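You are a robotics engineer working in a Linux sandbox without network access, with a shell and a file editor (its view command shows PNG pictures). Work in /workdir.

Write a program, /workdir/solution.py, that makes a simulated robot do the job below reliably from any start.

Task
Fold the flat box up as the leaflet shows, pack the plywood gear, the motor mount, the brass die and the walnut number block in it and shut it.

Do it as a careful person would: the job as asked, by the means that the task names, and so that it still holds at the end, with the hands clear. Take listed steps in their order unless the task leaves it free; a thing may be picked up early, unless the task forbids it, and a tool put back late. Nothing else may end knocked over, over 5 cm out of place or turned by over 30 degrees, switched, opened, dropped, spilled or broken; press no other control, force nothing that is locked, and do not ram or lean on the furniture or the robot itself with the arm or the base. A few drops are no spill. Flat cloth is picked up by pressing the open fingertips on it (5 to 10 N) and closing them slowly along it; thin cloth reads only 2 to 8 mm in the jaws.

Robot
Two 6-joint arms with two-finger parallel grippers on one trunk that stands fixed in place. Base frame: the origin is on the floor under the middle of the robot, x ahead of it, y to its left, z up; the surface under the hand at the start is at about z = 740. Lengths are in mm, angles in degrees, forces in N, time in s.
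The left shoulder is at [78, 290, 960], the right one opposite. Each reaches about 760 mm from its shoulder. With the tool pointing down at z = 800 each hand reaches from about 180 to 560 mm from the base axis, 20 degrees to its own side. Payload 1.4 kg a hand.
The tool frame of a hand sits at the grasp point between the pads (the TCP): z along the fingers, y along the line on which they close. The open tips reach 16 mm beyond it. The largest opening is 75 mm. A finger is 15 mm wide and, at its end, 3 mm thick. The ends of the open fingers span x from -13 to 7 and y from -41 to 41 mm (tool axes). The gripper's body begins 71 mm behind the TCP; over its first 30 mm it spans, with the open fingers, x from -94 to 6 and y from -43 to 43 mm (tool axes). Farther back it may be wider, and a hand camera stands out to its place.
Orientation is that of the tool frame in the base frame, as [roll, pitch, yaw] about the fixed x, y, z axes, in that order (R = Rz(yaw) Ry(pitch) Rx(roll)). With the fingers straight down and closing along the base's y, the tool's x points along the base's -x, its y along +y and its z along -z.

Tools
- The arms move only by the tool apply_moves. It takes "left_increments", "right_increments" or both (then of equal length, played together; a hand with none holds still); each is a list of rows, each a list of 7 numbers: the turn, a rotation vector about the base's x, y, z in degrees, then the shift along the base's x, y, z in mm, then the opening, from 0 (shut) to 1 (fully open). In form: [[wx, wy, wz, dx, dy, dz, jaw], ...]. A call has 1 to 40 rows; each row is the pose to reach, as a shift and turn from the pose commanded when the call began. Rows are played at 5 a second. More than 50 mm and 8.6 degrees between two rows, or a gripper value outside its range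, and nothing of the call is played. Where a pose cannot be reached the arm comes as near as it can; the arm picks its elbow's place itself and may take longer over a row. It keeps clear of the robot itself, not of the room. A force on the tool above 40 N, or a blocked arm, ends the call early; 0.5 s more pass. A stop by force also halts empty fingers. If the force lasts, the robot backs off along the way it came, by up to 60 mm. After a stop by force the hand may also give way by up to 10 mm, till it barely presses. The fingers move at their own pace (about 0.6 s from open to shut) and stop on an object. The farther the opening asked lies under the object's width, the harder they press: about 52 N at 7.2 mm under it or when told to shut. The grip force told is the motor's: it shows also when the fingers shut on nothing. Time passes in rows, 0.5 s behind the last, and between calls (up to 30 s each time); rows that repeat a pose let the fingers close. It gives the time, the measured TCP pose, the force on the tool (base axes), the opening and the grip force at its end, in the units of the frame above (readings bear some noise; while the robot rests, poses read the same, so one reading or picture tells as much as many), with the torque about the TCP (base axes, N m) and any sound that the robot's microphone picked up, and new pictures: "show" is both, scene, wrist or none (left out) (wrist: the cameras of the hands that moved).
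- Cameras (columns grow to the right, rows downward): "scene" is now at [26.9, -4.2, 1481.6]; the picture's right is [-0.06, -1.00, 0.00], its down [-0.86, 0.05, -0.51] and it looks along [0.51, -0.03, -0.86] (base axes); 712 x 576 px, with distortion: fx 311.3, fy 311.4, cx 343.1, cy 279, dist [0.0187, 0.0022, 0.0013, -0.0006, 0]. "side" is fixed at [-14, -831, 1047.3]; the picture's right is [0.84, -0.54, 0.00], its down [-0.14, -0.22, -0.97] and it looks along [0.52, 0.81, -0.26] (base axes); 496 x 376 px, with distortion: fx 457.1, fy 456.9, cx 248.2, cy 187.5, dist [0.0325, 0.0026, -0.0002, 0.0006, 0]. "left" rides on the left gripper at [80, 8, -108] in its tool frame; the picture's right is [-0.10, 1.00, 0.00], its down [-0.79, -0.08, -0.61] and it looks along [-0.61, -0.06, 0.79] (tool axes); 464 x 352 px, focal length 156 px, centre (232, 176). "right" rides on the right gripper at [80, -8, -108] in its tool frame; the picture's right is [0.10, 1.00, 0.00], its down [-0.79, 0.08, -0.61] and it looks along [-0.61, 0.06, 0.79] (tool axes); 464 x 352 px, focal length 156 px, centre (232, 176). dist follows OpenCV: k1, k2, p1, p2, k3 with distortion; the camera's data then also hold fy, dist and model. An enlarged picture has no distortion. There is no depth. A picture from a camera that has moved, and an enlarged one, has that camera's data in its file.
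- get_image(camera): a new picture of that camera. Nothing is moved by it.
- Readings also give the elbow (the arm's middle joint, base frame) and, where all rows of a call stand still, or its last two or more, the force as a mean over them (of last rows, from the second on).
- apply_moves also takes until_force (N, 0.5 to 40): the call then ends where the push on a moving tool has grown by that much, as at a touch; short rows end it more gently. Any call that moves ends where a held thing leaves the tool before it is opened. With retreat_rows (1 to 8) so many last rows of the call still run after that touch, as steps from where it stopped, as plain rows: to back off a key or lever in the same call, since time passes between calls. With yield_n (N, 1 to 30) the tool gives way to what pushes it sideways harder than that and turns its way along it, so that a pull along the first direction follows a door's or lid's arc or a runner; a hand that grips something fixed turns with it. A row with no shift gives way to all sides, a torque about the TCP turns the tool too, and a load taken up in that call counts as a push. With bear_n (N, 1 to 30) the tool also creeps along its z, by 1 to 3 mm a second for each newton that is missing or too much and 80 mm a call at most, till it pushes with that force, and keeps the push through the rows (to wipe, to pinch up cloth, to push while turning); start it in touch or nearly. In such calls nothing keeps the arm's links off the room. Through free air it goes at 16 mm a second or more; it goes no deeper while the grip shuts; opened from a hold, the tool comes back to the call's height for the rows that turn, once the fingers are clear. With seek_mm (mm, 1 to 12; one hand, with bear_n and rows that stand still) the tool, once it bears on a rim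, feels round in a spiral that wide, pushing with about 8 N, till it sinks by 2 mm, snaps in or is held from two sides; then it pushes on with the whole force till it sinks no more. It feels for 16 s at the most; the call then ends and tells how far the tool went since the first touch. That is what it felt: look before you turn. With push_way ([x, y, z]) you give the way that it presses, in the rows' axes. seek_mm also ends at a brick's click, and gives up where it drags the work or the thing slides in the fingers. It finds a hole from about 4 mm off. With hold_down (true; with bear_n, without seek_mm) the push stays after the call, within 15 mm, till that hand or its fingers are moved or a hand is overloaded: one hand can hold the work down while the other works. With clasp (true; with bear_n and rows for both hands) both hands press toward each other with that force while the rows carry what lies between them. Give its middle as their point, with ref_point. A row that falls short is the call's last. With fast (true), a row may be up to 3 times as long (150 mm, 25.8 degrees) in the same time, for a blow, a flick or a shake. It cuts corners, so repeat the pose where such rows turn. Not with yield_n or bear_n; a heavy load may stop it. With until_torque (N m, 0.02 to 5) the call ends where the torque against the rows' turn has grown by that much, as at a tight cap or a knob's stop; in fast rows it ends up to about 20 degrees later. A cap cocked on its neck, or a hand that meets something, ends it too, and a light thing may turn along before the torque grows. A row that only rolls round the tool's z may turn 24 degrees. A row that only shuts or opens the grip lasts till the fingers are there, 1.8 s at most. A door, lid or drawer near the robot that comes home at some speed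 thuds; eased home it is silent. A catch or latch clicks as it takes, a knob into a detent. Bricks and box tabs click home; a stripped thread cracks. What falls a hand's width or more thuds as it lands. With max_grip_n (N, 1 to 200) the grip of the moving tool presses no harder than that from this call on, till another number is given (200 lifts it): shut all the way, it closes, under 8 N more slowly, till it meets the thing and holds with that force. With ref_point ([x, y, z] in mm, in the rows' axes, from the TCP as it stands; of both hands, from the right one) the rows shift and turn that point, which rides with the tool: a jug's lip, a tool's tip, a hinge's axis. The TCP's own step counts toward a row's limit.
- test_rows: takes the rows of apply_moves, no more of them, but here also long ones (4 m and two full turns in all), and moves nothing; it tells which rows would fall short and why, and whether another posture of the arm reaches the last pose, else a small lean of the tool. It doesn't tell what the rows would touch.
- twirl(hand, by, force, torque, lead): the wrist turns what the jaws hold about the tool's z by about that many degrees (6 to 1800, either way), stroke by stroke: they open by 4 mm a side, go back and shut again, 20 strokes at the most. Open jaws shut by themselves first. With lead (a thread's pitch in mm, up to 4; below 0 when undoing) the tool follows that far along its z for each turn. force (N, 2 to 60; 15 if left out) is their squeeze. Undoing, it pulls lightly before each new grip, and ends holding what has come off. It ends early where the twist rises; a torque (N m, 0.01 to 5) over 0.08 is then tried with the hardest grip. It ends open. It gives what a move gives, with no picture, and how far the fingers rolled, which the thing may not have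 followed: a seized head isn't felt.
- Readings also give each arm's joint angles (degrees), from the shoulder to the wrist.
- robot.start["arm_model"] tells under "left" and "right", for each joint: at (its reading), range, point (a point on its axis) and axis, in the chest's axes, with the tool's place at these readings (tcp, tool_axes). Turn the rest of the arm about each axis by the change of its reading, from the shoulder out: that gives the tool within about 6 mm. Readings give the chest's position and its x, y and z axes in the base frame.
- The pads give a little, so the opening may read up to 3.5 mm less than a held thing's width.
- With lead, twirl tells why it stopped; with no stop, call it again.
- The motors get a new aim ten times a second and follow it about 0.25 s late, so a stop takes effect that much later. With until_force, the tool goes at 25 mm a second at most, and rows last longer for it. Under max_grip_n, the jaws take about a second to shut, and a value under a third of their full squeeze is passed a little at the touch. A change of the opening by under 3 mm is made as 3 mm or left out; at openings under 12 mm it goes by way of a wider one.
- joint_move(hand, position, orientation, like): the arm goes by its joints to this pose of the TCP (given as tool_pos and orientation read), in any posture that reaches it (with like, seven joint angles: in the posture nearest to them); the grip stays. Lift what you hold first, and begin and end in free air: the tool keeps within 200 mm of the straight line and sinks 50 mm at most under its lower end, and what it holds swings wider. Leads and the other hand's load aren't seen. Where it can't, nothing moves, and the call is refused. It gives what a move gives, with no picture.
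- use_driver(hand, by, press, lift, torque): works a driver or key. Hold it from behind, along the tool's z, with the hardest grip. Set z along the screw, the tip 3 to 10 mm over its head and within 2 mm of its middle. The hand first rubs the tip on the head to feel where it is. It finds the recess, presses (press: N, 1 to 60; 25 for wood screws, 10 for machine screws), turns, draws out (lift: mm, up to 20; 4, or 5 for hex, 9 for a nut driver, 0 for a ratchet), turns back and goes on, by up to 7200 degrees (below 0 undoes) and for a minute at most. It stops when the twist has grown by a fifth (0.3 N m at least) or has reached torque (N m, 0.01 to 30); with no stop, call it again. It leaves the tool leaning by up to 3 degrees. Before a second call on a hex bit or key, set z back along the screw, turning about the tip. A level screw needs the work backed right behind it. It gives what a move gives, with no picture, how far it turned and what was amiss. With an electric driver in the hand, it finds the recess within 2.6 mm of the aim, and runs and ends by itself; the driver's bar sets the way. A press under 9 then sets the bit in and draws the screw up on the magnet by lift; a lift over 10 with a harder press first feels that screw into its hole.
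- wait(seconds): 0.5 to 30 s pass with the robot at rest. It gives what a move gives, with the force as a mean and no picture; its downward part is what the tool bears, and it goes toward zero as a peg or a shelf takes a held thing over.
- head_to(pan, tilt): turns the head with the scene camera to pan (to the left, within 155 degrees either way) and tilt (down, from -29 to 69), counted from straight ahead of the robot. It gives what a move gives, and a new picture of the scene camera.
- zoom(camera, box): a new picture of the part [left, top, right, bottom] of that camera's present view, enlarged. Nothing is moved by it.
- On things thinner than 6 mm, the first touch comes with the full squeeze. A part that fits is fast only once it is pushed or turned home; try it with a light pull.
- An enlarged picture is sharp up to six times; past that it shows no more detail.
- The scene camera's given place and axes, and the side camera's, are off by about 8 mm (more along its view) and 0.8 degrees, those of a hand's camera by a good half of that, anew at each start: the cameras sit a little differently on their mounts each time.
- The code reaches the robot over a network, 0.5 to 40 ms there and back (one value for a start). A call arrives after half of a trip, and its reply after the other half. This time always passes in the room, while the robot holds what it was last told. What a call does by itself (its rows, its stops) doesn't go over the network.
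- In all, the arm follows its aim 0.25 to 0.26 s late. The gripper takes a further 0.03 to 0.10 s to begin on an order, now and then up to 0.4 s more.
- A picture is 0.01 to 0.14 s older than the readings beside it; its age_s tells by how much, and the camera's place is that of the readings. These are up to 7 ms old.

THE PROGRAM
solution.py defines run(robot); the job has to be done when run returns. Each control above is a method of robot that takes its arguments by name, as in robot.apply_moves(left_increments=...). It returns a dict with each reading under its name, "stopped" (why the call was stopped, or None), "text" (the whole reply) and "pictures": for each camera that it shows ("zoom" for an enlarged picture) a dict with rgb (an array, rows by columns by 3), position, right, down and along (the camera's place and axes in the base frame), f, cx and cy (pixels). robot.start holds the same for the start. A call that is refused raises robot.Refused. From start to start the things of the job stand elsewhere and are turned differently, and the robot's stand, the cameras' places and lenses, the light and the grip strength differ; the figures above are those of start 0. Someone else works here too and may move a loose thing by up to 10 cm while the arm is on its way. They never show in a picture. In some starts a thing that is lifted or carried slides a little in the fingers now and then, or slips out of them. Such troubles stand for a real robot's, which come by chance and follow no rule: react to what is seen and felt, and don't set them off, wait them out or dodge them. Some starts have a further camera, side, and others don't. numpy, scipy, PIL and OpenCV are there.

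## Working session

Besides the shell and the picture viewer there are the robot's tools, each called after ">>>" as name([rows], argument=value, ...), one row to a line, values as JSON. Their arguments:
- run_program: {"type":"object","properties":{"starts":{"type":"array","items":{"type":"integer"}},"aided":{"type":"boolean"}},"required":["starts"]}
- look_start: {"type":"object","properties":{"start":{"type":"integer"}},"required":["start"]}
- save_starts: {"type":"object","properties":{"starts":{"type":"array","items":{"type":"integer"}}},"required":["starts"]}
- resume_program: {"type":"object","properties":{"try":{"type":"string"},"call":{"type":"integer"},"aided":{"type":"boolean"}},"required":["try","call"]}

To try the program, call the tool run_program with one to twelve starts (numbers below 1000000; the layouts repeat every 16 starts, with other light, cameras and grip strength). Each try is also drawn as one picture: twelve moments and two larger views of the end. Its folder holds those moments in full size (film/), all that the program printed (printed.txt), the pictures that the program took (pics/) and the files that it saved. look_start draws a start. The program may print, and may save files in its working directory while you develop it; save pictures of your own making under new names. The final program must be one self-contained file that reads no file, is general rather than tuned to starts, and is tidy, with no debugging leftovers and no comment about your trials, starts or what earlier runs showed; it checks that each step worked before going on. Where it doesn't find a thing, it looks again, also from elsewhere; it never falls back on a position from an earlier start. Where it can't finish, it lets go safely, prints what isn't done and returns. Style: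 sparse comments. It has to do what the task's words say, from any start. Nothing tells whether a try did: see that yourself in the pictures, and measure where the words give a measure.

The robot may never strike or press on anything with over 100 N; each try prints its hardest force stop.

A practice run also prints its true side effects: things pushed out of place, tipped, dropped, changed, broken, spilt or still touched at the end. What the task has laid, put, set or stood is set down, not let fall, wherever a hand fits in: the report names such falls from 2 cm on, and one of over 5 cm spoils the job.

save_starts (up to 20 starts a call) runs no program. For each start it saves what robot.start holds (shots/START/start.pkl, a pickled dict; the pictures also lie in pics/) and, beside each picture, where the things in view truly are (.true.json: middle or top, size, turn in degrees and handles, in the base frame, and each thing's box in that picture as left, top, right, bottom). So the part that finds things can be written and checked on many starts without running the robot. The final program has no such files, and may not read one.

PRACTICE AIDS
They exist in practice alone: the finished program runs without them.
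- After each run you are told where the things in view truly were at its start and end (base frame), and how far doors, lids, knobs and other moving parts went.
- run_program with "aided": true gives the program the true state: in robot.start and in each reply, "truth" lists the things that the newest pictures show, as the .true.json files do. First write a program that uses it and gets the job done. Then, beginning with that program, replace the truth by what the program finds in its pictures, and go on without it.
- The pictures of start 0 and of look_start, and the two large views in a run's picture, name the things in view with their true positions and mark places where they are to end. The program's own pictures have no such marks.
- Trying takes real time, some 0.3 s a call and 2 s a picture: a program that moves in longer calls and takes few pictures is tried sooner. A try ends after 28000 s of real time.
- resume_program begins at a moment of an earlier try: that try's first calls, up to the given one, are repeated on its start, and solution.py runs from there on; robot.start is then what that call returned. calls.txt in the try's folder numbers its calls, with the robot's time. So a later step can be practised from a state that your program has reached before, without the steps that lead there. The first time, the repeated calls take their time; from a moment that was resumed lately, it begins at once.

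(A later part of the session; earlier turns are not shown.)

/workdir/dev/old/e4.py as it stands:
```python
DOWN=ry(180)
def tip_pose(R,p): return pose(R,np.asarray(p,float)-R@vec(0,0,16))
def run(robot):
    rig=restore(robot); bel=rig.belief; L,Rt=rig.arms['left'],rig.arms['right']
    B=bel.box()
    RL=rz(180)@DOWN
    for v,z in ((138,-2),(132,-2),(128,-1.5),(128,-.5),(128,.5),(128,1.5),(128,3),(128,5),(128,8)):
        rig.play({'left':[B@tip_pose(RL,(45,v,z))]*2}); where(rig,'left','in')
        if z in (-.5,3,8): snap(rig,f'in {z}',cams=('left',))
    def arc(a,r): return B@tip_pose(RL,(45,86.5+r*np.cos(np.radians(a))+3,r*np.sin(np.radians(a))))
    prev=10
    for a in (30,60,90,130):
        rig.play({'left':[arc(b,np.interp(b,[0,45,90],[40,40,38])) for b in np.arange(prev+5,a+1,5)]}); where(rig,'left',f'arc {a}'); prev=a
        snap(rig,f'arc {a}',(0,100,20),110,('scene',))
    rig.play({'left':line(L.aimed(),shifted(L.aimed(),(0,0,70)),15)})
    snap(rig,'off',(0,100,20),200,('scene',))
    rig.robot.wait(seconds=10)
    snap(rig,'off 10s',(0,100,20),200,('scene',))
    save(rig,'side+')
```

```bash
cd /workdir/dev; cat pack.py; cat hooks.py dev.py
```

```text
# Room for the parts in the box's frame, clear of the ears, the wings and the flap.
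CELLS = [(u, v, CARD / 2) for u in (-38, 22) for v in (-36, 36)]
OPEN_BOX = {**dict.fromkeys(CREASES, 88), 'back': 38, 'lid': 0}
PACKING_LOW, PACKING_HIGH = vec(-75, -77, -99), vec(60, 77, 99)


def grasp_poses(places, yaws, pitch):
    """Tool poses [place, yaw] for gripping a part whose underside lies at these places."""
    tip = np.asarray(places, float)[:, None] + (10 + 3 * abs(np.sin(np.radians(pitch)))) * UP
    return tip_poses(turns(2, yaws) @ ry(pitch) @ DOWN, tip) @ pose(p=(0, 0, 7))


def rake_stroke(angles, name, part, pulls):
    """The shut fingers reach out over a part, hook its far edge or its hole, and draw it along the table."""
    R, half = leanings(66, 30000, 4)[0], PARTS[name] / 2
    pull = pulls[np.arange(len(R)) % len(pulls)]
    way = pull / np.linalg.norm(pull, axis=1, keepdims=True)
    outward = -(R[:, :2, 2] * way[:, :2]).sum(1) > np.maximum(0.87 * np.linalg.norm(R[:, :2, 2], axis=1), 0.3)
    R, pull, way = R[outward], pull[outward], way[outward] @ part[:3, :3]
    beyond = 12 + (half[0] + 0 * way[:, 0] if name in ROUND else (half[:2] / (np.abs(way[:, :2]) + 1e-6)).min(1))
    beyond[::2] *= name != 'motor mount'
    tip = -way * beyond[:, None]
    points = SHUT_FINGERS @ np.swapaxes(part[:3, :3].T @ R, 1, 2) + tip[:, None]
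    radius = np.hypot(points[..., 0], points[..., 1])
    over = radius < half[0] + 2 if name in ROUND else (np.abs(points[..., :2]) < half[:2]).all(-1) & (radius > 11 * (name == 'motor mount'))
    depth = np.minimum(np.where(over, points[..., 2], 99).min(1) - lowest_tip(R), 11)
    T = tip_poses(R, apply(part, tip + (2 * half[2] - depth - lowest_tip(R))[:, None] * UP))
    T = np.stack([lifted(T, z * UP + k * pull) for z, k in ((50, 0), (9, 0), (3, 0), (0, 0), (0, 0), (0, 1), (0, 1), (6, 0.9), (50, 0.9))], 1)
    cost = (11 - depth) / 2 + 10 * (1 - np.abs(way).max(1)) * (name not in ROUND) - np.linalg.norm(pull, axis=1) / 15
    return Stroke(T[depth > 3], 0, shapes_of(angles, [{}]), [0, 0, 0, 0, 2, 2, 2, 0, 0], (), cost[depth > 3])


def descent(T):
    return [lifted(T, z * UP) for z in (9, 5, 2, 0, 0)]


def part_rim(name):
    half = PARTS[name] / 2
    if name in ROUND:
        return turns(2, np.arange(0, 360, 30))[:, :, 0] * half[0]
    return half * np.array([(x, y, 0) for x in (-1, 0, 1) for y in (-1, 0, 1)])


def arm_reach(points):
    return np.min([np.linalg.norm((points - arm_root(side))[..., :2], axis=-1) for side in SIGN], 0)


class Packer(Folder):
    placed = False

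    def is_packed(self, name):
        return name in self.room.blocks and block_gap(
            apply(inv(self.belief.box()) @ self.part_pose(name), part_rim(name)), PACKING_LOW, PACKING_HIGH).max() < 0

    def picks(self, name, box, angles):
        """Ways of gripping a part, for each tilt of the hand and each of the part's widths."""
        shapes = shapes_of(angles, [{}])
        for pitch in (0, 12, -12, 24, -24, 35, -35, 45, -45):
            for width, yaws in ([(PARTS[name][0], np.arange(0, 360, 7.5))] if name in ROUND else zip(PARTS[name][1::-1], ((0, 180), (90, 270)))):
                T = inv(box) @ self.part_pose(name) @ grasp_poses([(0, 0, 0)], yaws, pitch)[0]
                stroke = Stroke(np.stack([hover(T, 75), T], 1), min(width + 22, 75), shapes, 0, ('base',), abs(pitch) / 7 + width / 15)
                yield pitch, width, self.room.ways(stroke, box, touched=(name,))

    def transfer_ways(self, name, places, cost, goal=None):
        """The best ways of taking a part and of putting it at any of these places, square to the box.
        With a goal, the hand must get at it again when the box stands open there."""
        box, best = self.belief.box(), (-np.inf, None)
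        now = panel_poses(np.eye(4), self.belief.angles())
        later = now if goal is None else panel_poses(inv(box) @ goal, OPEN_BOX)
        shapes = {key: np.stack([now[key]] * 3 + [later[key]]) for key in PANELS}
        yaws = np.arange(0, 360, 22.5 if name in ROUND else 90)
        for pitch, width, picks in self.picks(name, box, self.belief.angles()):
            if not picks or picks[0].score + 14 < best[0]:
                continue
            rims = part_rim(name) @ np.swapaxes(box[:3, :3] @ turns(2, yaws + 90 * (width > PARTS[name][1])), 1, 2)
            gap = self.room.gap(places[:, None, None] + rims + 5 * UP, (name,)).min(-1)
            T = lifted(grasp_poses(apply(inv(box), places), yaws, pitch)[gap > 3], 0.5 * UP)
            costs = (cost[:, None] + np.maximum(12 - gap, 0) / 2)[gap > 3]
            stroke = Stroke(np.stack([hover(T, 90), hover(T, 30), T, T], 1), width + 10, shapes, 0, ('base',), costs + abs(pitch) / 7)
            for put in self.room.ways(stroke, box, sorted({pick.side for pick in picks}), touched=(name,)):
                pick = next(pick for pick in picks if pick.side == put.side)
                if pick.score + put.score > best[0]:
                    best = pick.score + put.score, (pick, put)
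        return best[1]

    def close_in(self, name, way):
        """Brings the hand over a part and gives how the part is seen to lie from there, compared with what was thought."""
        self.make_room(way)
        self.go(way)
        thought = self.part_pose(name)
        if not (self.spot(name, self.picture(way.side), thought[:3, 3], 30, max(0.6 - 0.1 * self.tries['miss', name], 0.4))
                or self.spot(name, self.close_up(thought[:3, 3] + vec(120, 120, 0) * [[1], [-1]]), thought[:3, 3], 110)):
            del self.room.blocks[name]
            self.tries['miss', name] += 1
            raise Mishap('the %s is not where it was' % name)
        seen = min((self.part_pose(name) @ pose(rz(a)) for a in (0, 180)), key=lambda T: strides(T, thought, 1, 1))
        seen = pose(thought[:3, :3], seen[:3, 3]) if name in ROUND else seen
        if strides(seen, thought, 18, 14) > 1:
            raise Mishap('the %s has been moved' % name)
        return seen @ inv(thought)

    def transfer(self, name, pick, put, packing):
        side, arm, box = pick.side, self.arms[pick.side], self.belief.box()
        width, grasp = put.opening[0] - 10, inv(self.part_pose(name)) @ box @ pick.T[1]
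        T = self.close_in(name, pick) @ box @ pick.T
        self.follow(side, [T[0], *descent(T[1])], pick.opening[0], max_grip_n=200)
        self.play({side: [T[1]] * 5}, {side: 0})
        del self.room.blocks[name]
        self.carried = side, T[1]
        holding = lambda: width - 8 < arm.width < width + 4
        if not holding():
            raise Mishap('the %s is not in the jaws' % name)
        self.follow(side, T[0])
        self.make_room(put)
        self.go(put, opening=0)
        if packing:
            self.look(side)
        T = (self.belief.box() if packing else box) @ put.T
        self.follow(side, [T[1], *descent(T[2])], mm=12)
        if not holding():
            raise Mishap('the %s has slipped' % name)
        self.carried = None
        self.set_part(name, lifted(T[2] @ inv(grasp), -0.5 * UP))
        self.play({side: [T[2]] * 4}, {side: put.opening[0] / 75})
        self.follow(side, T[[1, 0]])
        self.spot(name, self.picture(side), self.part_pose(name)[:3, 3], 25)

    def rake_way(self, name):
        """A way of drawing a part that is too far off toward the robot."""
        box, T = self.belief.box(), self.part_pose(name)
        pulls = np.concatenate([turns(2, np.arange(0, 360, 10))[:, :, 0] * length for length in (30, 65)])
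        rims = apply(T, part_rim(name)) + 9 * UP + pulls[:, None]
        free = (np.minimum(self.room.gap(rims, (name,)), card_gap(rims, self.belief.panels())) > 8) & (self.room.inset(rims) > 8)
        gain = (arm_reach(T[:3, 3]) - arm_reach(T[:3, 3] + pulls)) / np.linalg.norm(pulls, axis=1)
        if len(pulls := pulls[free.all(1) & (gain > 0.7)]):
            stroke = rake_stroke(self.belief.angles(), name, inv(box) @ T, pulls @ box[:3, :3])
            return next(iter(self.room.ways(stroke, box, touched=(name,))), None)

    def rake(self, name, way):
        T = self.belief.box() @ way.T
        T = self.close_in(name, way) @ T
        self.follow(way.side, T, 0, way.pushes, mm=8)
        place = self.part_pose(name)[:3, 3] + (T[5] - T[4])[:3, 3] / 2
        del self.room.blocks[name]
        self.spot(name, self.picture(way.side), place, 55, 0.6)

    def handle(self, action, name, way, *more):
        self.tries['handle', name] += 1
        if self.tries['handle', name] > 16:
            raise Trouble('the %s can not be brought to its place' % name)
        try:
            action(name, way, *more)
        except Mishap:
            if self.carried and self.arms[way.side].width < 20:
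                self.last_seen[name] = self.arms[way.side].tool()[:3, 3] * (1, 1, 0) + TABLE_Z * UP
            self.withdraw()
            self.disturb()
            self.measure(way.side)
        self.seek()

    def seek(self):
        """Looks for the parts that are missing, with the arms in other places each time."""
        for turn in range(8):
            self.check_things()
            for name in PARTS:
                for near in (self.belief.box()[:3, 3], self.last_seen.get(name, vec(600, 0, TABLE_Z))):
                    if name not in self.room.blocks and turn:
                        self.spot(name, self.close_up(near + vec(170, 170, 0) * [[1], [-1]]), near, 220)
            missing = [name for name in PARTS if name not in self.room.blocks]
            if not missing:
                return
            side = self.glance(apply(inv(self.belief.box()), self.last_seen.get(missing[0], vec(550, 100, TABLE_Z))) * (turn % 4 > 1)) if turn % 2 else None
            if side:
                self.spot(missing[0], self.picture(side), self.arms[side].tool()[:3, 3], 250)
            else:
                for side in SIGN:
                    self.park(side, parks=np.roll(PARKS[::-1], -turn, 0))
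        raise Trouble('the %s is not to be seen' % missing[0])

    def set_aside(self, name, goal, plans, shunned=UP):
        """Puts a part at a handy place on the table where there is room left, well away from a shunned point."""
        spots = plan_grid((450, 0), (280, 700), 14, TABLE_Z).reshape(-1, 3)
        distance = np.linalg.norm(spots - self.part_pose(name)[:3, 3], axis=1)
        keep = (self.room.inset(spots) > 42) & (arm_reach(spots) < 600) & (spots[:, 0] > 230) & (distance > 40)
        keep &= np.linalg.norm(spots - shunned, axis=1) > 200
        spots, distance = spots[keep], distance[keep]
        room = np.minimum(self.room_left(spots + 3 * UP, goal, plans) - 50, self.room.gap(spots + 5 * UP, (name,)) - 46)
        cost = distance / 100 + np.maximum(25 - room, 0) / 6 + np.maximum(arm_reach(spots) - 530, 0) / 10
        order = [i for i in np.argsort(cost) if room[i] > 0]
        order = order[:6] + order[6:200:10]
        if ways := order and self.transfer_ways(name, spots[order], cost[order], goal):
            self.handle(self.transfer, name, *ways, False)
        return bool(ways)

    def draw_nearer(self, name):
        if way := arm_reach(self.part_pose(name)[:3, 3]) > 540 and self.rake_way(name):
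            self.handle(self.rake, name, way)
        return bool(way)

    def bring_near(self, name, goal, plans=()):
        return self.set_aside(name, goal, plans) or self.draw_nearer(name)

    def pack_one(self, name):
        shifts = np.array([(du, dv, 0) for du in (-5, 0, 5) for dv in (-6, 0, 6)])
        places = apply(self.belief.box(), (np.array(CELLS)[:, None] + shifts).reshape(-1, 3))
        if ways := self.transfer_ways(name, places, np.tile(np.linalg.norm(shifts, axis=1) / 3, len(CELLS))):
            self.handle(self.transfer, name, *ways, True)
        return bool(ways)

    def nearest_first(self, names):
        return sorted(names, key=lambda name: arm_reach(self.part_pose(name)[:3, 3]))

    def pack(self):
        self.seek()
        while left := self.nearest_first(name for name in PARTS if not self.is_packed(name)):
            if any(map(self.pack_one, left)) or any(self.bring_near(name, self.belief.box()) for name in left):
                self.room.margin = 10
            elif self.room.margin > 0:
                self.room.margin -= 5
            else:
                raise Trouble('the %s can not be reached' % left[0])

    def carry_way(self, goal):
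        box, angles = self.belief.box(), self.belief.angles()
        path = np.array([blend(box, goal, t) for t in (0, 0, 0, 0.25, 0.5, 0.75, 1, 1, 1)])
        rims = rim_points(panel_poses(path[2:7], angles), PANELS)[0][:, ::2]
        gaps = self.room.gap(rims).min(1)
        if gaps[1:].min() < min(gaps[0] - 2, 10):
            return None
        strokes = [carry_stroke(angles, name, roll) for name in SIDES if angles[name] > 55 for roll in (-10, 5)] or [slide_stroke(angles)]
        return max((way for stroke in strokes for way in self.room.ways(stroke, path)), key=lambda way: way.score, default=None)

    def places_for_box(self):
        """Poses in front of the robot at which the box's base is on the table and the blank clear of everything, the likely ones first."""
        x, y, heading = (a.ravel() for a in np.meshgrid(np.arange(320, 500, 20), np.arange(-240, 120, 20), np.arange(50, 111, 6)))
        boxes = poses_of(turns(2, heading), np.c_[x, y, 0 * x + FLOOR_Z])
        corners = outline('base') @ np.swapaxes(boxes[:, :3, :3], 1, 2) + boxes[:, None, :3, 3]
        gap = self.room.gap(rim_points(panel_poses(boxes, self.belief.angles()), PANELS)[0][:, ::4]).min(1)
        inset = self.room.inset(corners).min(1)
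        cost = np.hypot(np.hypot((x - 400) / 35, (y + 70) / 70), (heading - 82) / 12) + np.maximum(70 - gap, 0) / 30 + np.maximum(25 - inset, 0) / 20
        return [boxes[i] for i in np.argsort(cost) if gap[i] > 15 and inset[i] > -5]

    def best_places(self, urgency):
        """Poses for the box, with the ways of carrying it there and of as many coming steps as can be done there."""
        coming, found, hard = coming_steps(self.belief.angles(), self.tries), [], []
        here = self.belief.box()
        for count, box in enumerate([here] + self.places_for_box()[:240]):
            most = max([len(plans) for _, _, plans, _ in found], default=1)
            if any(i < most and not self.plan(coming[i][1], box) for i in hard):
                continue
            carry = box is here or self.carry_way(box)
            plans = list(takewhile(bool, (self.plan(choices, box) for _, choices in coming))) if carry else []
            if carry and len(plans) < len(coming):
                hard = [len(plans)] + [i for i in hard if i != len(plans)]
            if plans:
                scores = [min(plan[0] / (len(plan) - 1), 8) for plan in plans]
                found.append((10 * len(plans) + min(scores) + np.mean(scores) + urgency * scores[0] + 2 * (box is here), box, plans, carry))
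            if sum(len(plans) == len(coming) for _, _, plans, _ in found) >= 5:
                break
        return sorted(found, key=lambda item: -item[0])

    def room_left(self, points, goal, ways):
        """How far points just above the table are from the box on its way to a goal, and from the hands on theirs."""
        box, angles = self.belief.box(), self.belief.angles()
        gaps = [card_gap(points, panel_poses(blend(box, goal, t), angles)) for t in np.linspace(0, 1, 6)]
        for way in ways:
            step, ball = np.nonzero(way.balls[..., 2] - RADII < TABLE_Z + 30)
            gaps.append((np.linalg.norm(points[:, None, :2] - way.balls[step, ball, :2], axis=-1) - RADII[ball]).min(1, initial=999))
        return np.min(gaps, 0)

    def is_far(self, name, goal):
        """Whether a part would be hard to grip with the box standing open at a goal."""
        with self.room.without(set(PARTS) - {name}):
            return arm_reach(self.part_pose(name)[:3, 3]) > 600 and not any(
                picks and picks[0].score > -13 for *_, picks in self.picks(name, goal, OPEN_BOX))

    def clear_for(self, goal, ways):
        """Sets aside the parts that would be in the way of the box or the hands, and fetches those that would be out of reach."""
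        in_way = lambda name: self.room_left(apply(self.part_pose(name), part_rim(name)) + 3 * UP, goal, ways).min() < 12
        while due := self.nearest_first(name for name in self.wanted if in_way(name) or self.is_far(name, goal)):
            place = self.part_pose(due[0])[:3, 3]
            crowd = [name for name in self.nearest_first(PARTS) if 0 < np.linalg.norm(self.part_pose(name)[:3, 3] - place) < 190]
            if not any(self.bring_near(name, goal, ways) for name in due) and not any(self.set_aside(name, goal, ways, place) for name in crowd):
                break
        return not any(map(in_way, self.wanted))

    def relocate(self, step):
        """Sets aside the parts that are in the way and slides the box to where the hands can get at this step and those after it."""
        self.tries['relocate', step] += 1
        if self.tries['relocate', step] > 5:
            raise Trouble('there is no place where the hands can get at the box')
        if self.wanted:
            self.seek()
        with self.room.without(PARTS):
            places = self.best_places(self.tries['relocate', step] ** 2 / 2)
        for _, goal, plans, carry in places[:6]:
            ways = [way for plan in plans for way in plan[1:]] + [carry] * (carry is not True)
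            if self.clear_for(goal, ways) and (way := carry is True or self.carry_way(goal)):
                if way is not True:
                    self.attempt(self.carry, {side: (self.belief[side], 5) for side in SIDES if self.belief[side] > 55}, way, goal)
                self.placed = strides(self.belief.box(), goal, 25, 7) < 1
                return

    def fold_up(self):
        while steps := next_steps(self.belief.angles(), self.tries):
            if is_latched(self.belief.angles()) and self.clicks < 2 and self.tries['roll', 'front'] < 3:
                steps = [('roll', 'front')]
            ready = self.placed or steps[0][1] in SIDES or self.tries['relocate', steps[0]] > 1
            if not (ready and self.take(steps)):
                self.relocate(steps[0])

    def close(self):
        self.wanted, step = (), ('shut', 'lid')
        for name in PARTS:
            self.room.blocks.pop(name, None)
        while not is_shut(self.belief.angles()):
            if not self.take([step]):
                self.relocate(step)

    def persist(self, stage):
        """Runs a stage, and takes it up again after a mishap between its steps."""
        for turn in range(7):
            with suppress(Mishap, self.robot.Refused):
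                if turn:
                    self.withdraw()
                    self.disturb()
                    self.measure('right')
                return stage()
        raise Trouble('the arms keep being stopped')


import pickle, os, time, sys, traceback
from PIL import Image
np.set_printoptions(precision=1, suppress=True, linewidth=200)
_OUT = open('log.txt', 'w')
_T0 = time.time()
SHORT = {'right side': 'side+', 'left side': 'side-', 'right front ear': 'front_ear+', 'left front ear': 'front_ear-',
         'right back ear': 'back_ear+', 'left back ear': 'back_ear-', 'front wall': 'front', 'wall top': 'top',
         'inner wall': 'inner', 'back wall': 'back', 'lid': 'lid', 'lid flap': 'flap', 'right lid wing': 'wing+',
         'left lid wing': 'wing-'}
brief = lambda n: n.replace('front_ear', 'fe').replace('back_ear', 'be').replace('side', 's').replace('wing', 'w')


def log(*a):
    print(*a, file=_OUT, flush=True)


class Spy:
    def __init__(self, robot, calls=0):
        self._r, self.start, self.Refused, self.calls, self.t = robot, robot.start, robot.Refused, calls, 0
        self.truth, self.age, self.before = {}, {}, None
        self.take(robot.start)

    def take(self, r):
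        self.t = r.get('t') or self.t
        self.fresh = {t['name']: t for t in r.get('truth', [])}
        self.truth.update(self.fresh)
        self.age.update(dict.fromkeys(self.fresh, self.calls))
        for l in r['text'].split('\n'):
            if not l.startswith(('t:', 'left_', 'right_', 'chest', 'head', 'taken', 'stops so', 'truth')) and 'joints allow' not in l and 'times;' not in l and 'left the tool' not in l:
                log('      >>', self.calls, re.sub(r'out of reach, approached as far as the arm can|\(the readings.*|\(1 is at the shoulder\)', '', l)[:200])

    def __getattr__(self, name):
        def call(**k):
            self.calls += 1
            r = getattr(self._r, name)(**k)
            record('call', self.calls, name, k, {a: b for a, b in r.items() if a not in ('pictures', 'truth')}, self.before)
            self.take(r)
            return r
        return call

    def angles(self):
        return {SHORT[n[9:]]: t['now'] for n, t in self.truth.items() if n[9:] in SHORT}

    def box(self):
        b = self.truth.get('flat box')
        return vec(*b['centre'][:2], b['yaw'] - 90) if b else None


def _state(o):
    if type(o).__name__ == 'View':
        return None
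    if type(o).__name__ in globals() and hasattr(o, '__dict__') and type(o).__module__ == Spy.__module__:
        return ('obj', type(o).__name__, id(o), {k: _state(v) for k, v in o.__dict__.items() if k not in ('robot', 'reply', 'views') and not callable(v)})
    if type(o) is dict:
        return {k: _state(v) for k, v in o.items()}
    return o


def _unstate(o, seen):
    if isinstance(o, tuple) and len(o) == 4 and isinstance(o[0], str) and o[0] == 'obj':
        if o[2] not in seen:
            seen[o[2]] = object.__new__(globals()[o[1]])
            seen[o[2]].__dict__.update({k: _unstate(v, seen) for k, v in o[3].items()})
        return seen[o[2]]
    if type(o) is dict:
        return {k: _unstate(v, seen) for k, v in o.items()}
    return o


def save(rig):
    pickle.dump(_state(rig), open(f'state_{rig.robot.calls}.pkl', 'wb'))


def restore(robot):
    import base64, zlib
    rigs = [(_unstate(pickle.loads(zlib.decompress(base64.b64decode(s))), {}), c) for c, s in SAVES]
    rig, SAVED_CALL = min(rigs, key=lambda r: sum(np.abs(a.q - np.delete(robot.start[s + '_joint angles'], 2)).sum() for s, a in r[0].arms.items()))
    rig.robot, rig.reply, rig.views = Spy(robot, SAVED_CALL), robot.start, []
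    rig.wide = rig.picture('scene')
    return rig


_SHOTS = [0]


def snap(rig, tag, point=(0, 0, 30), half=170, cams=('side', 'scene')):
    """Development close-ups of a point given in the box's frame."""
    X = apply(rig.belief.box(), point)
    for cam in cams:
        try:
            if cam in SIGN:
                p = rig.robot.get_image(camera=cam)['pictures'][cam]
            else:
                if cam not in rig.robot.start['pictures']:
                    rig.robot.start['pictures'][cam] = rig.robot.get_image(camera=cam)['pictures'][cam]
                v = View(rig.robot.start['pictures'][cam])
                c = v.project(X); h = half * v.f[0] / apply(inv(v.T), X)[2]; k = v.size[1] / v.size[0]
                box = [max(0, c[0] - h), max(0, c[1] - h * k), min(v.size[0], c[0] + h), min(v.size[1], c[1] + h * k)]
                p = rig.robot.zoom(camera=cam, box=[int(b) for b in box])['pictures']['zoom']
        except rig.robot.Refused:
            continue
        im = cv2.resize(p['rgb'], (464, 360), interpolation=cv2.INTER_AREA)
        im = np.clip(im * (125.0 / im.mean()), 0, 255).astype(np.uint8)
        cv2.putText(im, tag, (4, 18), 0, 0.6, (255, 255, 0), 2)
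        _SHOTS[0] += 1
        Image.fromarray(im).save(f'snap_{_SHOTS[0]:03d}.jpg', quality=90)


_REC = open('rec.pkl', 'wb')


def record(*a):
    pickle.dump(a, _REC); _REC.flush()


class Logged(Packer):
    limit = 1e9

    def view(self, name, picture):
        view = super().view(name, picture)
        view.call = self.robot.calls
        record('view', view.call, name, getattr(view, 'q', None), getattr(view, 'lag', None), self.robot.angles(), self.robot.box(),
               {n: t for n, t in self.robot.fresh.items() if not n.startswith('flat box ')})
        return view

    def send(self, rows, options):
        self.robot.before = {side: arm.command for side, arm in self.arms.items()}
        return super().send(rows, options)

    def fit(self, view, *a):
        record('fit', view.call, self.belief.x.copy(), np.float32(self.belief.P), dict(self.belief.guess))
        ok = super().fit(view, *a)
        if not ok:
            log('      fit refused', view.call, view.name)
        return ok

    def locate(self):
        ok = super().locate()
        log('      locate', ok, self.belief['box'], self.robot.box())
        return ok

    def status(self):
        b, true, told = self.belief, self.robot.angles(), self.__dict__.setdefault('told', {})
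        out = []
        for n in CREASES:
            t = true.get(n, np.nan)
            if abs(b[n] - told.get(n, 0)) > 1.5 or abs(t - b[n]) > 5.5:
                out.append('%s %.0f/%.0f%s' % (brief(n), b[n], t, '!' * int(abs(t - b[n]) > 4) + '?' * int(b.spread(n) > 3.5)))
                told[n] = b[n]
        t = self.robot.box()
        return 'box %.0f,%.0f,%.0f' % tuple(b['box']) + (' e%.0f,%.0f,%.1f' % tuple((b['box'] - t + 180) % 360 - 180) if t is not None else '') + ' | ' + ' '.join(out)

    def measure(self, side):
        save(self)
        call, n = self.robot.calls, self.glances
        super().measure(side)
        log('    m%d g%d' % (call, self.glances - n), self.status())

    def settle_for(self, names):
        if len(names): log('      settle for', names)
        super().settle_for(names)

    def plan(self, choices, box):
        found = super().plan(choices, box)
        self.score = found and found[0]
        return found

    def stamp(self, *a):
        log('[%d t%.0f w%.0f]' % (self.robot.calls, self.robot.t, time.time() - _T0), *a)
        if time.time() - _T0 > self.limit:
            raise SystemError('time')

    def take(self, steps):
        save(self)
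        self.began, before = self.robot.calls, Counter(self.tries)
        self.steps = before
        ok = super().take(steps)
        if not ok: self.stamp('no way for', steps)
        return ok

    def attempt(self, action, changes, way, *more):
        what = list(self.tries - self.steps)[:1] if action.__name__ != 'carry' else ('carry', more[0][:2, 3], np.degrees(np.arctan2(more[0][1, 0], more[0][0, 0])).round())
        self.stamp('s%d' % self.began, *what, way.side, '%.0f' % way.score, '%.0f' % self.score if self.score else '')
        super().attempt(action, changes, way, *more)

    def handle(self, action, name, way, *more):
        self.stamp(action.__name__, name, way.side, '%.0f' % way.score, *(['%.0f' % more[0].score, more[1]] if more else []))
        super().handle(action, name, way, *more)
        save(self)
        log('    s%d' % self.robot.calls)

    def withdraw(self):
        e = sys.exc_info()[1]
        if e: log('    MISHAP', str(e)[:150], [f.name for f in traceback.extract_tb(e.__traceback__)][1:])
        super().withdraw()

    def spot(self, name, view, near, span, *least):
        record('spot', view.call, name, view.T, near, span)
        ok = super().spot(name, view, near, span, *least)
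        t = self.robot.truth.get(name)
        e = 'e%.0f,%.0f,%.0f tilt %s' % (*(self.part_pose(name)[:2, 3] - t['centre'][:2]), (rotvec(self.part_pose(name)[:3, :3])[2] - t['yaw'] + 90) % 180 - 90 if name not in ROUND else 0, t.get('tilt')) if t and ok else ''
        if not self.tries: return ok
        log('      spot', view.call, view.name, name.split()[-1], self.part_pose(name)[:2, 3].round() if ok else 'no', e)
        return ok

    def best_places(self, *a):
        t = time.process_time()
        r = super().best_places(*a)
        log('    places %.0fs' % (time.process_time() - t), [(round(a), len(p)) for a, b, p, c in r[:4]])
        return r

    def relocate(self, step):
        save(self)
        self.began = self.robot.calls
        self.stamp('relocate', step)
        super().relocate(step)

    def survey(self):
        super().survey()
        self.stamp('surveyed', self.status(), ' '.join('%s %.0f,%.0f' % (n.split()[-1], *b[0][:2, 3]) for n, b in self.room.blocks.items() if not n.startswith('wall')))

    def pack(self):
        save(self)
        self.stamp('pack')
        super().pack()


def logged(stage):
    def call():
        try: stage()
        except Exception as e:
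            log('  STAGE MISHAP', type(e).__name__, str(e)[:150], [f.name for f in traceback.extract_tb(e.__traceback__)][1:])
            raise
    return call


def staged(worker, first=0, last=4):
    try:
        for stage in (worker.survey, worker.fold_up, worker.pack, worker.close)[first:last]:
            worker.persist(logged(stage))
        worker.stamp('finished')
        print('finished')
    except (Trouble, worker.robot.Refused) as trouble:
        log('TROUBLE', trouble, [f.name for f in traceback.extract_tb(trouble.__traceback__)][1:])
        print('trouble', trouble)
    worker.leave()
    worker.picture('scene')
    log('end', worker.robot.t, {brief(n): round(a) for n, a in worker.robot.angles().items()})


def watch_rows(w, names=ROLL):
    force = w.force

    def spy(side, goal, *a, **k):
        call = w.robot.calls
        behind = force(side, goal, *a, **k)
        w.robot.get_image(camera='scene')
        t, r = w.robot.angles(), w.reply
        log('      [%s n%d b%.0f F%.0f]' % ('/'.join('%.0f' % t.get(n, -99) for n in names), w.robot.calls - call - 1, behind, np.linalg.norm(r[side + '_contact_force'])))
        return behind
    w.force = spy
```

```bash
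cd /workdir/dev; cat e4.py; cat kin.py; cat dry.py; cat edit.py; cat lg.py; ls ../runs | tail -12
```

```text
def run(robot):
    w = restore(robot)
    watch_rows(w)
    for k in range(2):
        if not is_latched(w.belief.angles()):
            w.take([('roll', 'front')])
    log('end', {brief(n): round(a) for n, a in w.robot.angles().items()})
import re
from collections import Counter
from contextlib import contextmanager, suppress
from itertools import takewhile

import numpy as np
import cv2
from scipy.spatial.transform import Rotation
from scipy import ndimage

SIGN = {'left': -1.0, 'right': 1.0}
Q_LOW = np.array([-148.0, -88.0, 2.0, -88.0, 2.0, -118.0])
Q_HIGH = np.array([173.0, 118.0, 175.0, 88.0, 178.0, 118.0])
UPPER, FORE, FORE_BEND, WRIST = 264.0, 252.24, 13.76, 74.0
TCP_IN_WRIST = np.array([44.0, 0.0, 166.3])
UP = np.array([0.0, 0.0, 1.0])


def vec(*a):
    return np.array(a, float)


def unit(v):
    v = np.asarray(v, float)
    return v / np.linalg.norm(v)


def rx(a):
    c, s = np.cos(np.radians(a)), np.sin(np.radians(a))
    return np.array([[1, 0, 0], [0, c, -s], [0, s, c]])


def ry(a):
    c, s = np.cos(np.radians(a)), np.sin(np.radians(a))
    return np.array([[c, 0, s], [0, 1, 0], [-s, 0, c]])


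def rz(a):
    c, s = np.cos(np.radians(a)), np.sin(np.radians(a))
    return np.array([[c, -s, 0], [s, c, 0], [0, 0, 1]])


def rot(v):
    return cv2.Rodrigues(np.radians(np.asarray(v, float)))[0]


def rotvec(R):
    return np.degrees(Rotation.from_matrix(R).as_rotvec())


def pose(R=np.eye(3), p=(0, 0, 0)):
    T = np.eye(4)
    T[:3, :3] = R
    T[:3, 3] = p
    return T


def inv(T):
    return pose(T[:3, :3].T, -T[:3, :3].T @ T[:3, 3])


def apply(T, p):
    return np.asarray(p, float) @ T[:3, :3].T + T[:3, 3]


def arm_root(side):
    return vec(60.0, -300.0 * SIGN[side], 960.0)


def chain(side, q):
    """Shoulder, elbow, wrist pitch joint, wrist centre and the tool's pose."""
    s = SIGN[side]
    Z = rz(s * q[0])
    shoulder = arm_root(side) + 20 * Z[:, 0]
    elbow = shoulder + UPPER * (Z @ ry(q[1]))[:, 2]
    pitch = elbow + FORE * (Z @ ry(q[1] + q[2] - FORE_BEND))[:, 2]
    A = Z @ ry(q[1] + q[2] + q[3])
    wrist = pitch + WRIST * A[:, 2]
    R = A @ rx(s * (q[4] - 90)) @ rz(s * q[5])
    return shoulder, elbow, pitch, wrist, pose(R, wrist + R @ TCP_IN_WRIST)


def fk(side, q):
    return chain(side, q)[4]


def ik(side, T):
    """Joint angles, and how far the nearest joint is from its end (below 0: out of reach)."""
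    s = SIGN[side]
    w = T[:3, 3] - T[:3, :3] @ TCP_IN_WRIST - arm_root(side)
    phi = np.degrees(np.arctan2(w[1], w[0]))
    M = rz(-phi) @ T[:3, :3]
    a = np.arctan2(M[0, 2], M[2, 2]) % (2 * np.pi)
    c = -np.degrees(np.arcsin(np.clip(M[1, 2], -1, 1)))
    d = np.degrees(np.arctan2(M[1, 0], M[1, 1]))
    r, h = np.hypot(w[0], w[1]) - 20 - WRIST * np.sin(a), w[2] - WRIST * np.cos(a)
    span = np.hypot(r, h)
    bend = np.arccos(np.clip((span ** 2 - UPPER ** 2 - FORE ** 2) / (2 * UPPER * FORE), -1, 1))
    q2 = np.degrees(np.arctan2(r, h) - np.arctan2(FORE * np.sin(bend), UPPER + FORE * np.cos(bend)))
    q3 = np.degrees(bend) + FORE_BEND
    q = vec(s * phi, q2, q3, np.degrees(a) - q2 - q3, 90 + s * c, s * d)
    return q, min((q - Q_LOW).min(), (Q_HIGH - q).min(), UPPER + FORE - span)
"""Dry run of the planning with a kinematic stand-in for the robot."""
from lib import *
import sys, traceback
exec(open('/workdir/dev/main.py').read())
class Fake:
    Refused=KeyError
    def __init__(s,i):
        s.start=start(i); s.T={a:measured_pose(s.start,a) for a in SIGN}; s.w={a:75. for a in SIGN}; s.t=0; s.calls=0; s.hold=None
    def reply(s):
        r={'stopped':None,'text':'click click' if 0 else ''}
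        for a in SIGN:
            q=many_ik(a,s.T[a]); r[a+'_joint angles']=np.insert(q,2,0); r[a+'_gripper_width']=s.w[a]
        return r
    def apply_moves(s,**k):
        s.calls+=1; n=0
        for a in SIGN:
            rows=k.get(a+'_increments')
            if rows: r=np.array(rows[-1]); s.T[a]=pose(rot(r[:3])@s.T[a][:3,:3],s.T[a][:3,3]+r[3:6]); s.w[a]=max(75*r[6],s.hold or 0); n=len(rows)
        s.t+=n/5+0.5
        return s.reply()
    def joint_move(s,**k): return s.reply()
    def wait(s,seconds): s.t+=seconds
Arm.expected_lag=lambda self,q,way:np.zeros(6); Arm.learn=lambda *a:None
class Dry(Packer):
    def look(s,*c): s.robot.t+=0.3; return True
    def picture(s,n): return None
    def check_things(s): pass
    def spot(s,name,*a):
        if name not in s.room.blocks: s.set_part(name,s.moved)
        return True
    def fit(s,*a): return True
    def locate(s): return True
    def measure(s,side): s.settle_for(s.belief.vague())
    def take(s,steps):
        t=time.time(); before=Counter(s.tries); ok=super().take(steps); st=list(s.tries-before)
        if VERB or not ok: print('  ',st or ('none of',steps),'%.0fs'%(time.time()-t),round(s.robot.t),flush=True)
        return ok
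    def plan(s,c,box):
        s.lastplan=super().plan(c,box); return s.lastplan
    def attempt(s,action,changes,way,*more):
        if action.__name__=='carry': s.notes.append('CARRY%s%.0f(%.0f,%.0f,%.0f)'%(way.side[0].upper(),way.score,*more[0][:2,3],np.degrees(np.arctan2(more[0][1,0],more[0][0,0]))))
        else: s.notes.append('%s%s%.0f'%(action.__name__[:2],way.side[0].upper(),s.lastplan[0]))
        if action.__name__=='bend' and np.degrees(np.arccos(-way.T[:,2,2].max()))<42 and s.belief[list(changes)[0]]<54: changes={list(changes)[0]:(72,5)}
        if action.__name__=='prise':
            n=list(changes)[-1]; changes={'top':(20,5)} if n=='inner' else {n:(35,5)}
        super().attempt(action,changes,way,*more)
    def press_home(s,way): super().press_home(way); s.clicks=2
    def withdraw(s):
        e=sys.exc_info()[1]
        if e: print('   MISHAP',e,[f.name for f in traceback.extract_tb(e.__traceback__)][1:],flush=True)
        super().withdraw()
    def transfer(s,name,way,put,packing):
        s.robot.hold=put.opening[-1]-11; a=s.part_pose(name)[:2,3]
        try: super().transfer(name,way,put,packing)
        finally: s.robot.hold=None
        if not packing: s.notes.append('%s%s%.0f>(%.0f,%.0f)'%(name.split()[-1],way.side[0].upper(),way.score,*s.part_pose(name)[:2,3]))
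        else: s.notes.append('pk%s%.0f/%.0f'%(way.side[0].upper(),way.score,put.score))
    def rake(s,name,way):
        T=s.belief.box()@way.T; s.moved=lifted(s.part_pose(name),0.85*(T[5]-T[4])[:3,3]); super().rake(name,way); s.notes.append('rake%s%s%.0f'%(name.split()[-1],way.side[0].upper(),way.score))
    def seek(s):
        for n in PARTS:
            if n not in s.room.blocks: s.set_part(n,pose(p=s.last_seen[n]))
    def best_places(s,*a):
        t=time.time(); r=super().best_places(*a); print('   places %.0fs'%(time.time()-t),[(round(a),len(p)) for a,b,p,c in r[:4]],flush=True); return r
def setup(i):
    w=Dry(Fake(i)); w.notes=[]; tr=truth(i); b=w.belief; b.x[:56]=0
    b.put_box((*tr['flat box']['centre'][:2],tr['flat box']['yaw']-90),0.1,0.1)
    b.observe(w.wide,PANELS,(20,10,6,4,3)); w.wanted=(); w.map_room([w.wide]); w.wanted=tuple(PARTS)
    for n in list(w.room.blocks):
        if n.startswith('thing') and w.room.blocks[n][0][1,3]>-350: del w.room.blocks[n]
    known={0:(640,270,40),6:(594,233,56),13:(640,230,50),14:(598,163,56),5:(559,198,56),2:(523,163,56),4:(523,92,56)}
    for n,t in tr.items():
        if n in PARTS: w.set_part(n,pose(rz(t['yaw']*(PARTS[n][0]!=PARTS[n][1])),(*t['centre'][:2],TABLE_Z)))
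    c=tr.get('carriage')
    if c: c=(*c['centre'][:2],c['yaw'])
    elif i in (6,14,5,2,4): c=known[i]
    else:
        th=[t for t in find_things(w.wide,w.room.table,[]) if max(t[2][:2])>40 and t[0][1,3]>0 and w.wide.sample(w.wide.hue,w.wide.project(apply(t[0],[(14,0,28),(0,14,28)]))).max()>0.12]
        c=(*th[0][0][:2,3],np.degrees(np.arctan2(th[0][0][1,0],th[0][0][0,0]))+90*(th[0][2][1]>th[0][2][0])) if th else known.get(i)
    if c: w.room.blocks['thing']=pose(rz(c[2]),(*c[:2],TABLE_Z)),vec(-55,-23,0),vec(55,23,28)
    return w
VERB=0
if __name__=='__main__':
    VERB='v' in sys.argv
    for i in [int(a) for a in sys.argv[1:] if a.isdigit()]:
        t0=time.time(); w=setup(i); print('==',i,w.belief['box'].round(),flush=True)
        try:
            for side in ('left','right'): assert w.park(side,parks=PARKS[::-1])
            w.fold_up(); w.pack(); w.close(); w.leave()
        except Trouble as e: print('   TROUBLE',e)
        except Exception: print(traceback.format_exc()[-600:])
        print('  ',' '.join(w.notes)); print('   robot %.0f s, %d calls, cpu %.0f s'%(w.robot.t,w.robot.calls,time.time()-t0),flush=True)
def sub(f,a,b,n=1):
    f='/workdir/dev/'+f
    s=open(f).read(); assert s.count(a)>=1,(f,a); open(f,'w').write(s.replace(a,b) if n==0 else s.replace(a,b,n))
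def between_(f,a,b,new):
    f='/workdir/dev/'+f
    s=open(f).read(); i=s.index(a); j=s.index(b,i) if b else len(s); open(f,'w').write(s[:i]+new+s[j:])
"""lg.py run_start [from_call [to_call]]: compact log"""
import sys,glob,re
def show(d,a=0,b=9999):
    t=open(glob.glob(f'/workdir/runs/{d}*')[0]+'/log.txt').read(); out=[]; call=0
    for l in t.split('\n'):
        m=re.match(r'\[(\d+) t(\d+) w(\d+)\] (.*)',l)
        if m: call=int(m[1]); l='\n%s t%s %s'%(m[1],m[2],m[4])
        elif l.startswith(('TROUBLE','end','Trace')): l='\n'+l
        else: l=' '+l.strip()
        if 'SAVED' in l or re.match(r' s\d+$',l) or not a<=call<=b: continue
        l=re.sub(r"[(),']+"," ",l) if l.startswith('\n') else l
        l=re.sub(r"\(the readings.*?\[","[",l).replace('right','R').replace('left','L').replace(' tilt 0','').replace('walnut number ','').replace('plywood ','').replace('motor ','').replace('brass ','').replace('spot ','@').replace('box ','').replace('stopped in row','stop r').replace('the force on the tool passed its limit at','')
        l=re.sub(r' \d+,-?\d+,-?\d+ e-?\d+,-?\d+,-?[0-9.]+ \|','',l); l=re.sub(r'fit refused ','x',l); l=re.sub(r'locate (T|F)\w+ \[.*?\] \[.*?\]',r'loc\1',l); l=re.sub(r", '(follow|play|send|<lambda>|try_go)'",'',l).replace('; the commanded pose is now the measured one','')
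        out.append(re.sub(' +',' ',l)[:200])
    print(''.join(out))
if __name__=='__main__': show(sys.argv[1],*map(int,sys.argv[2:]))
065_start22
065_start24
065_start30
066_start21
067_start24
068_start24
069_start21
070_start24
071_start24
072_start21
073_start21
074_start24
```

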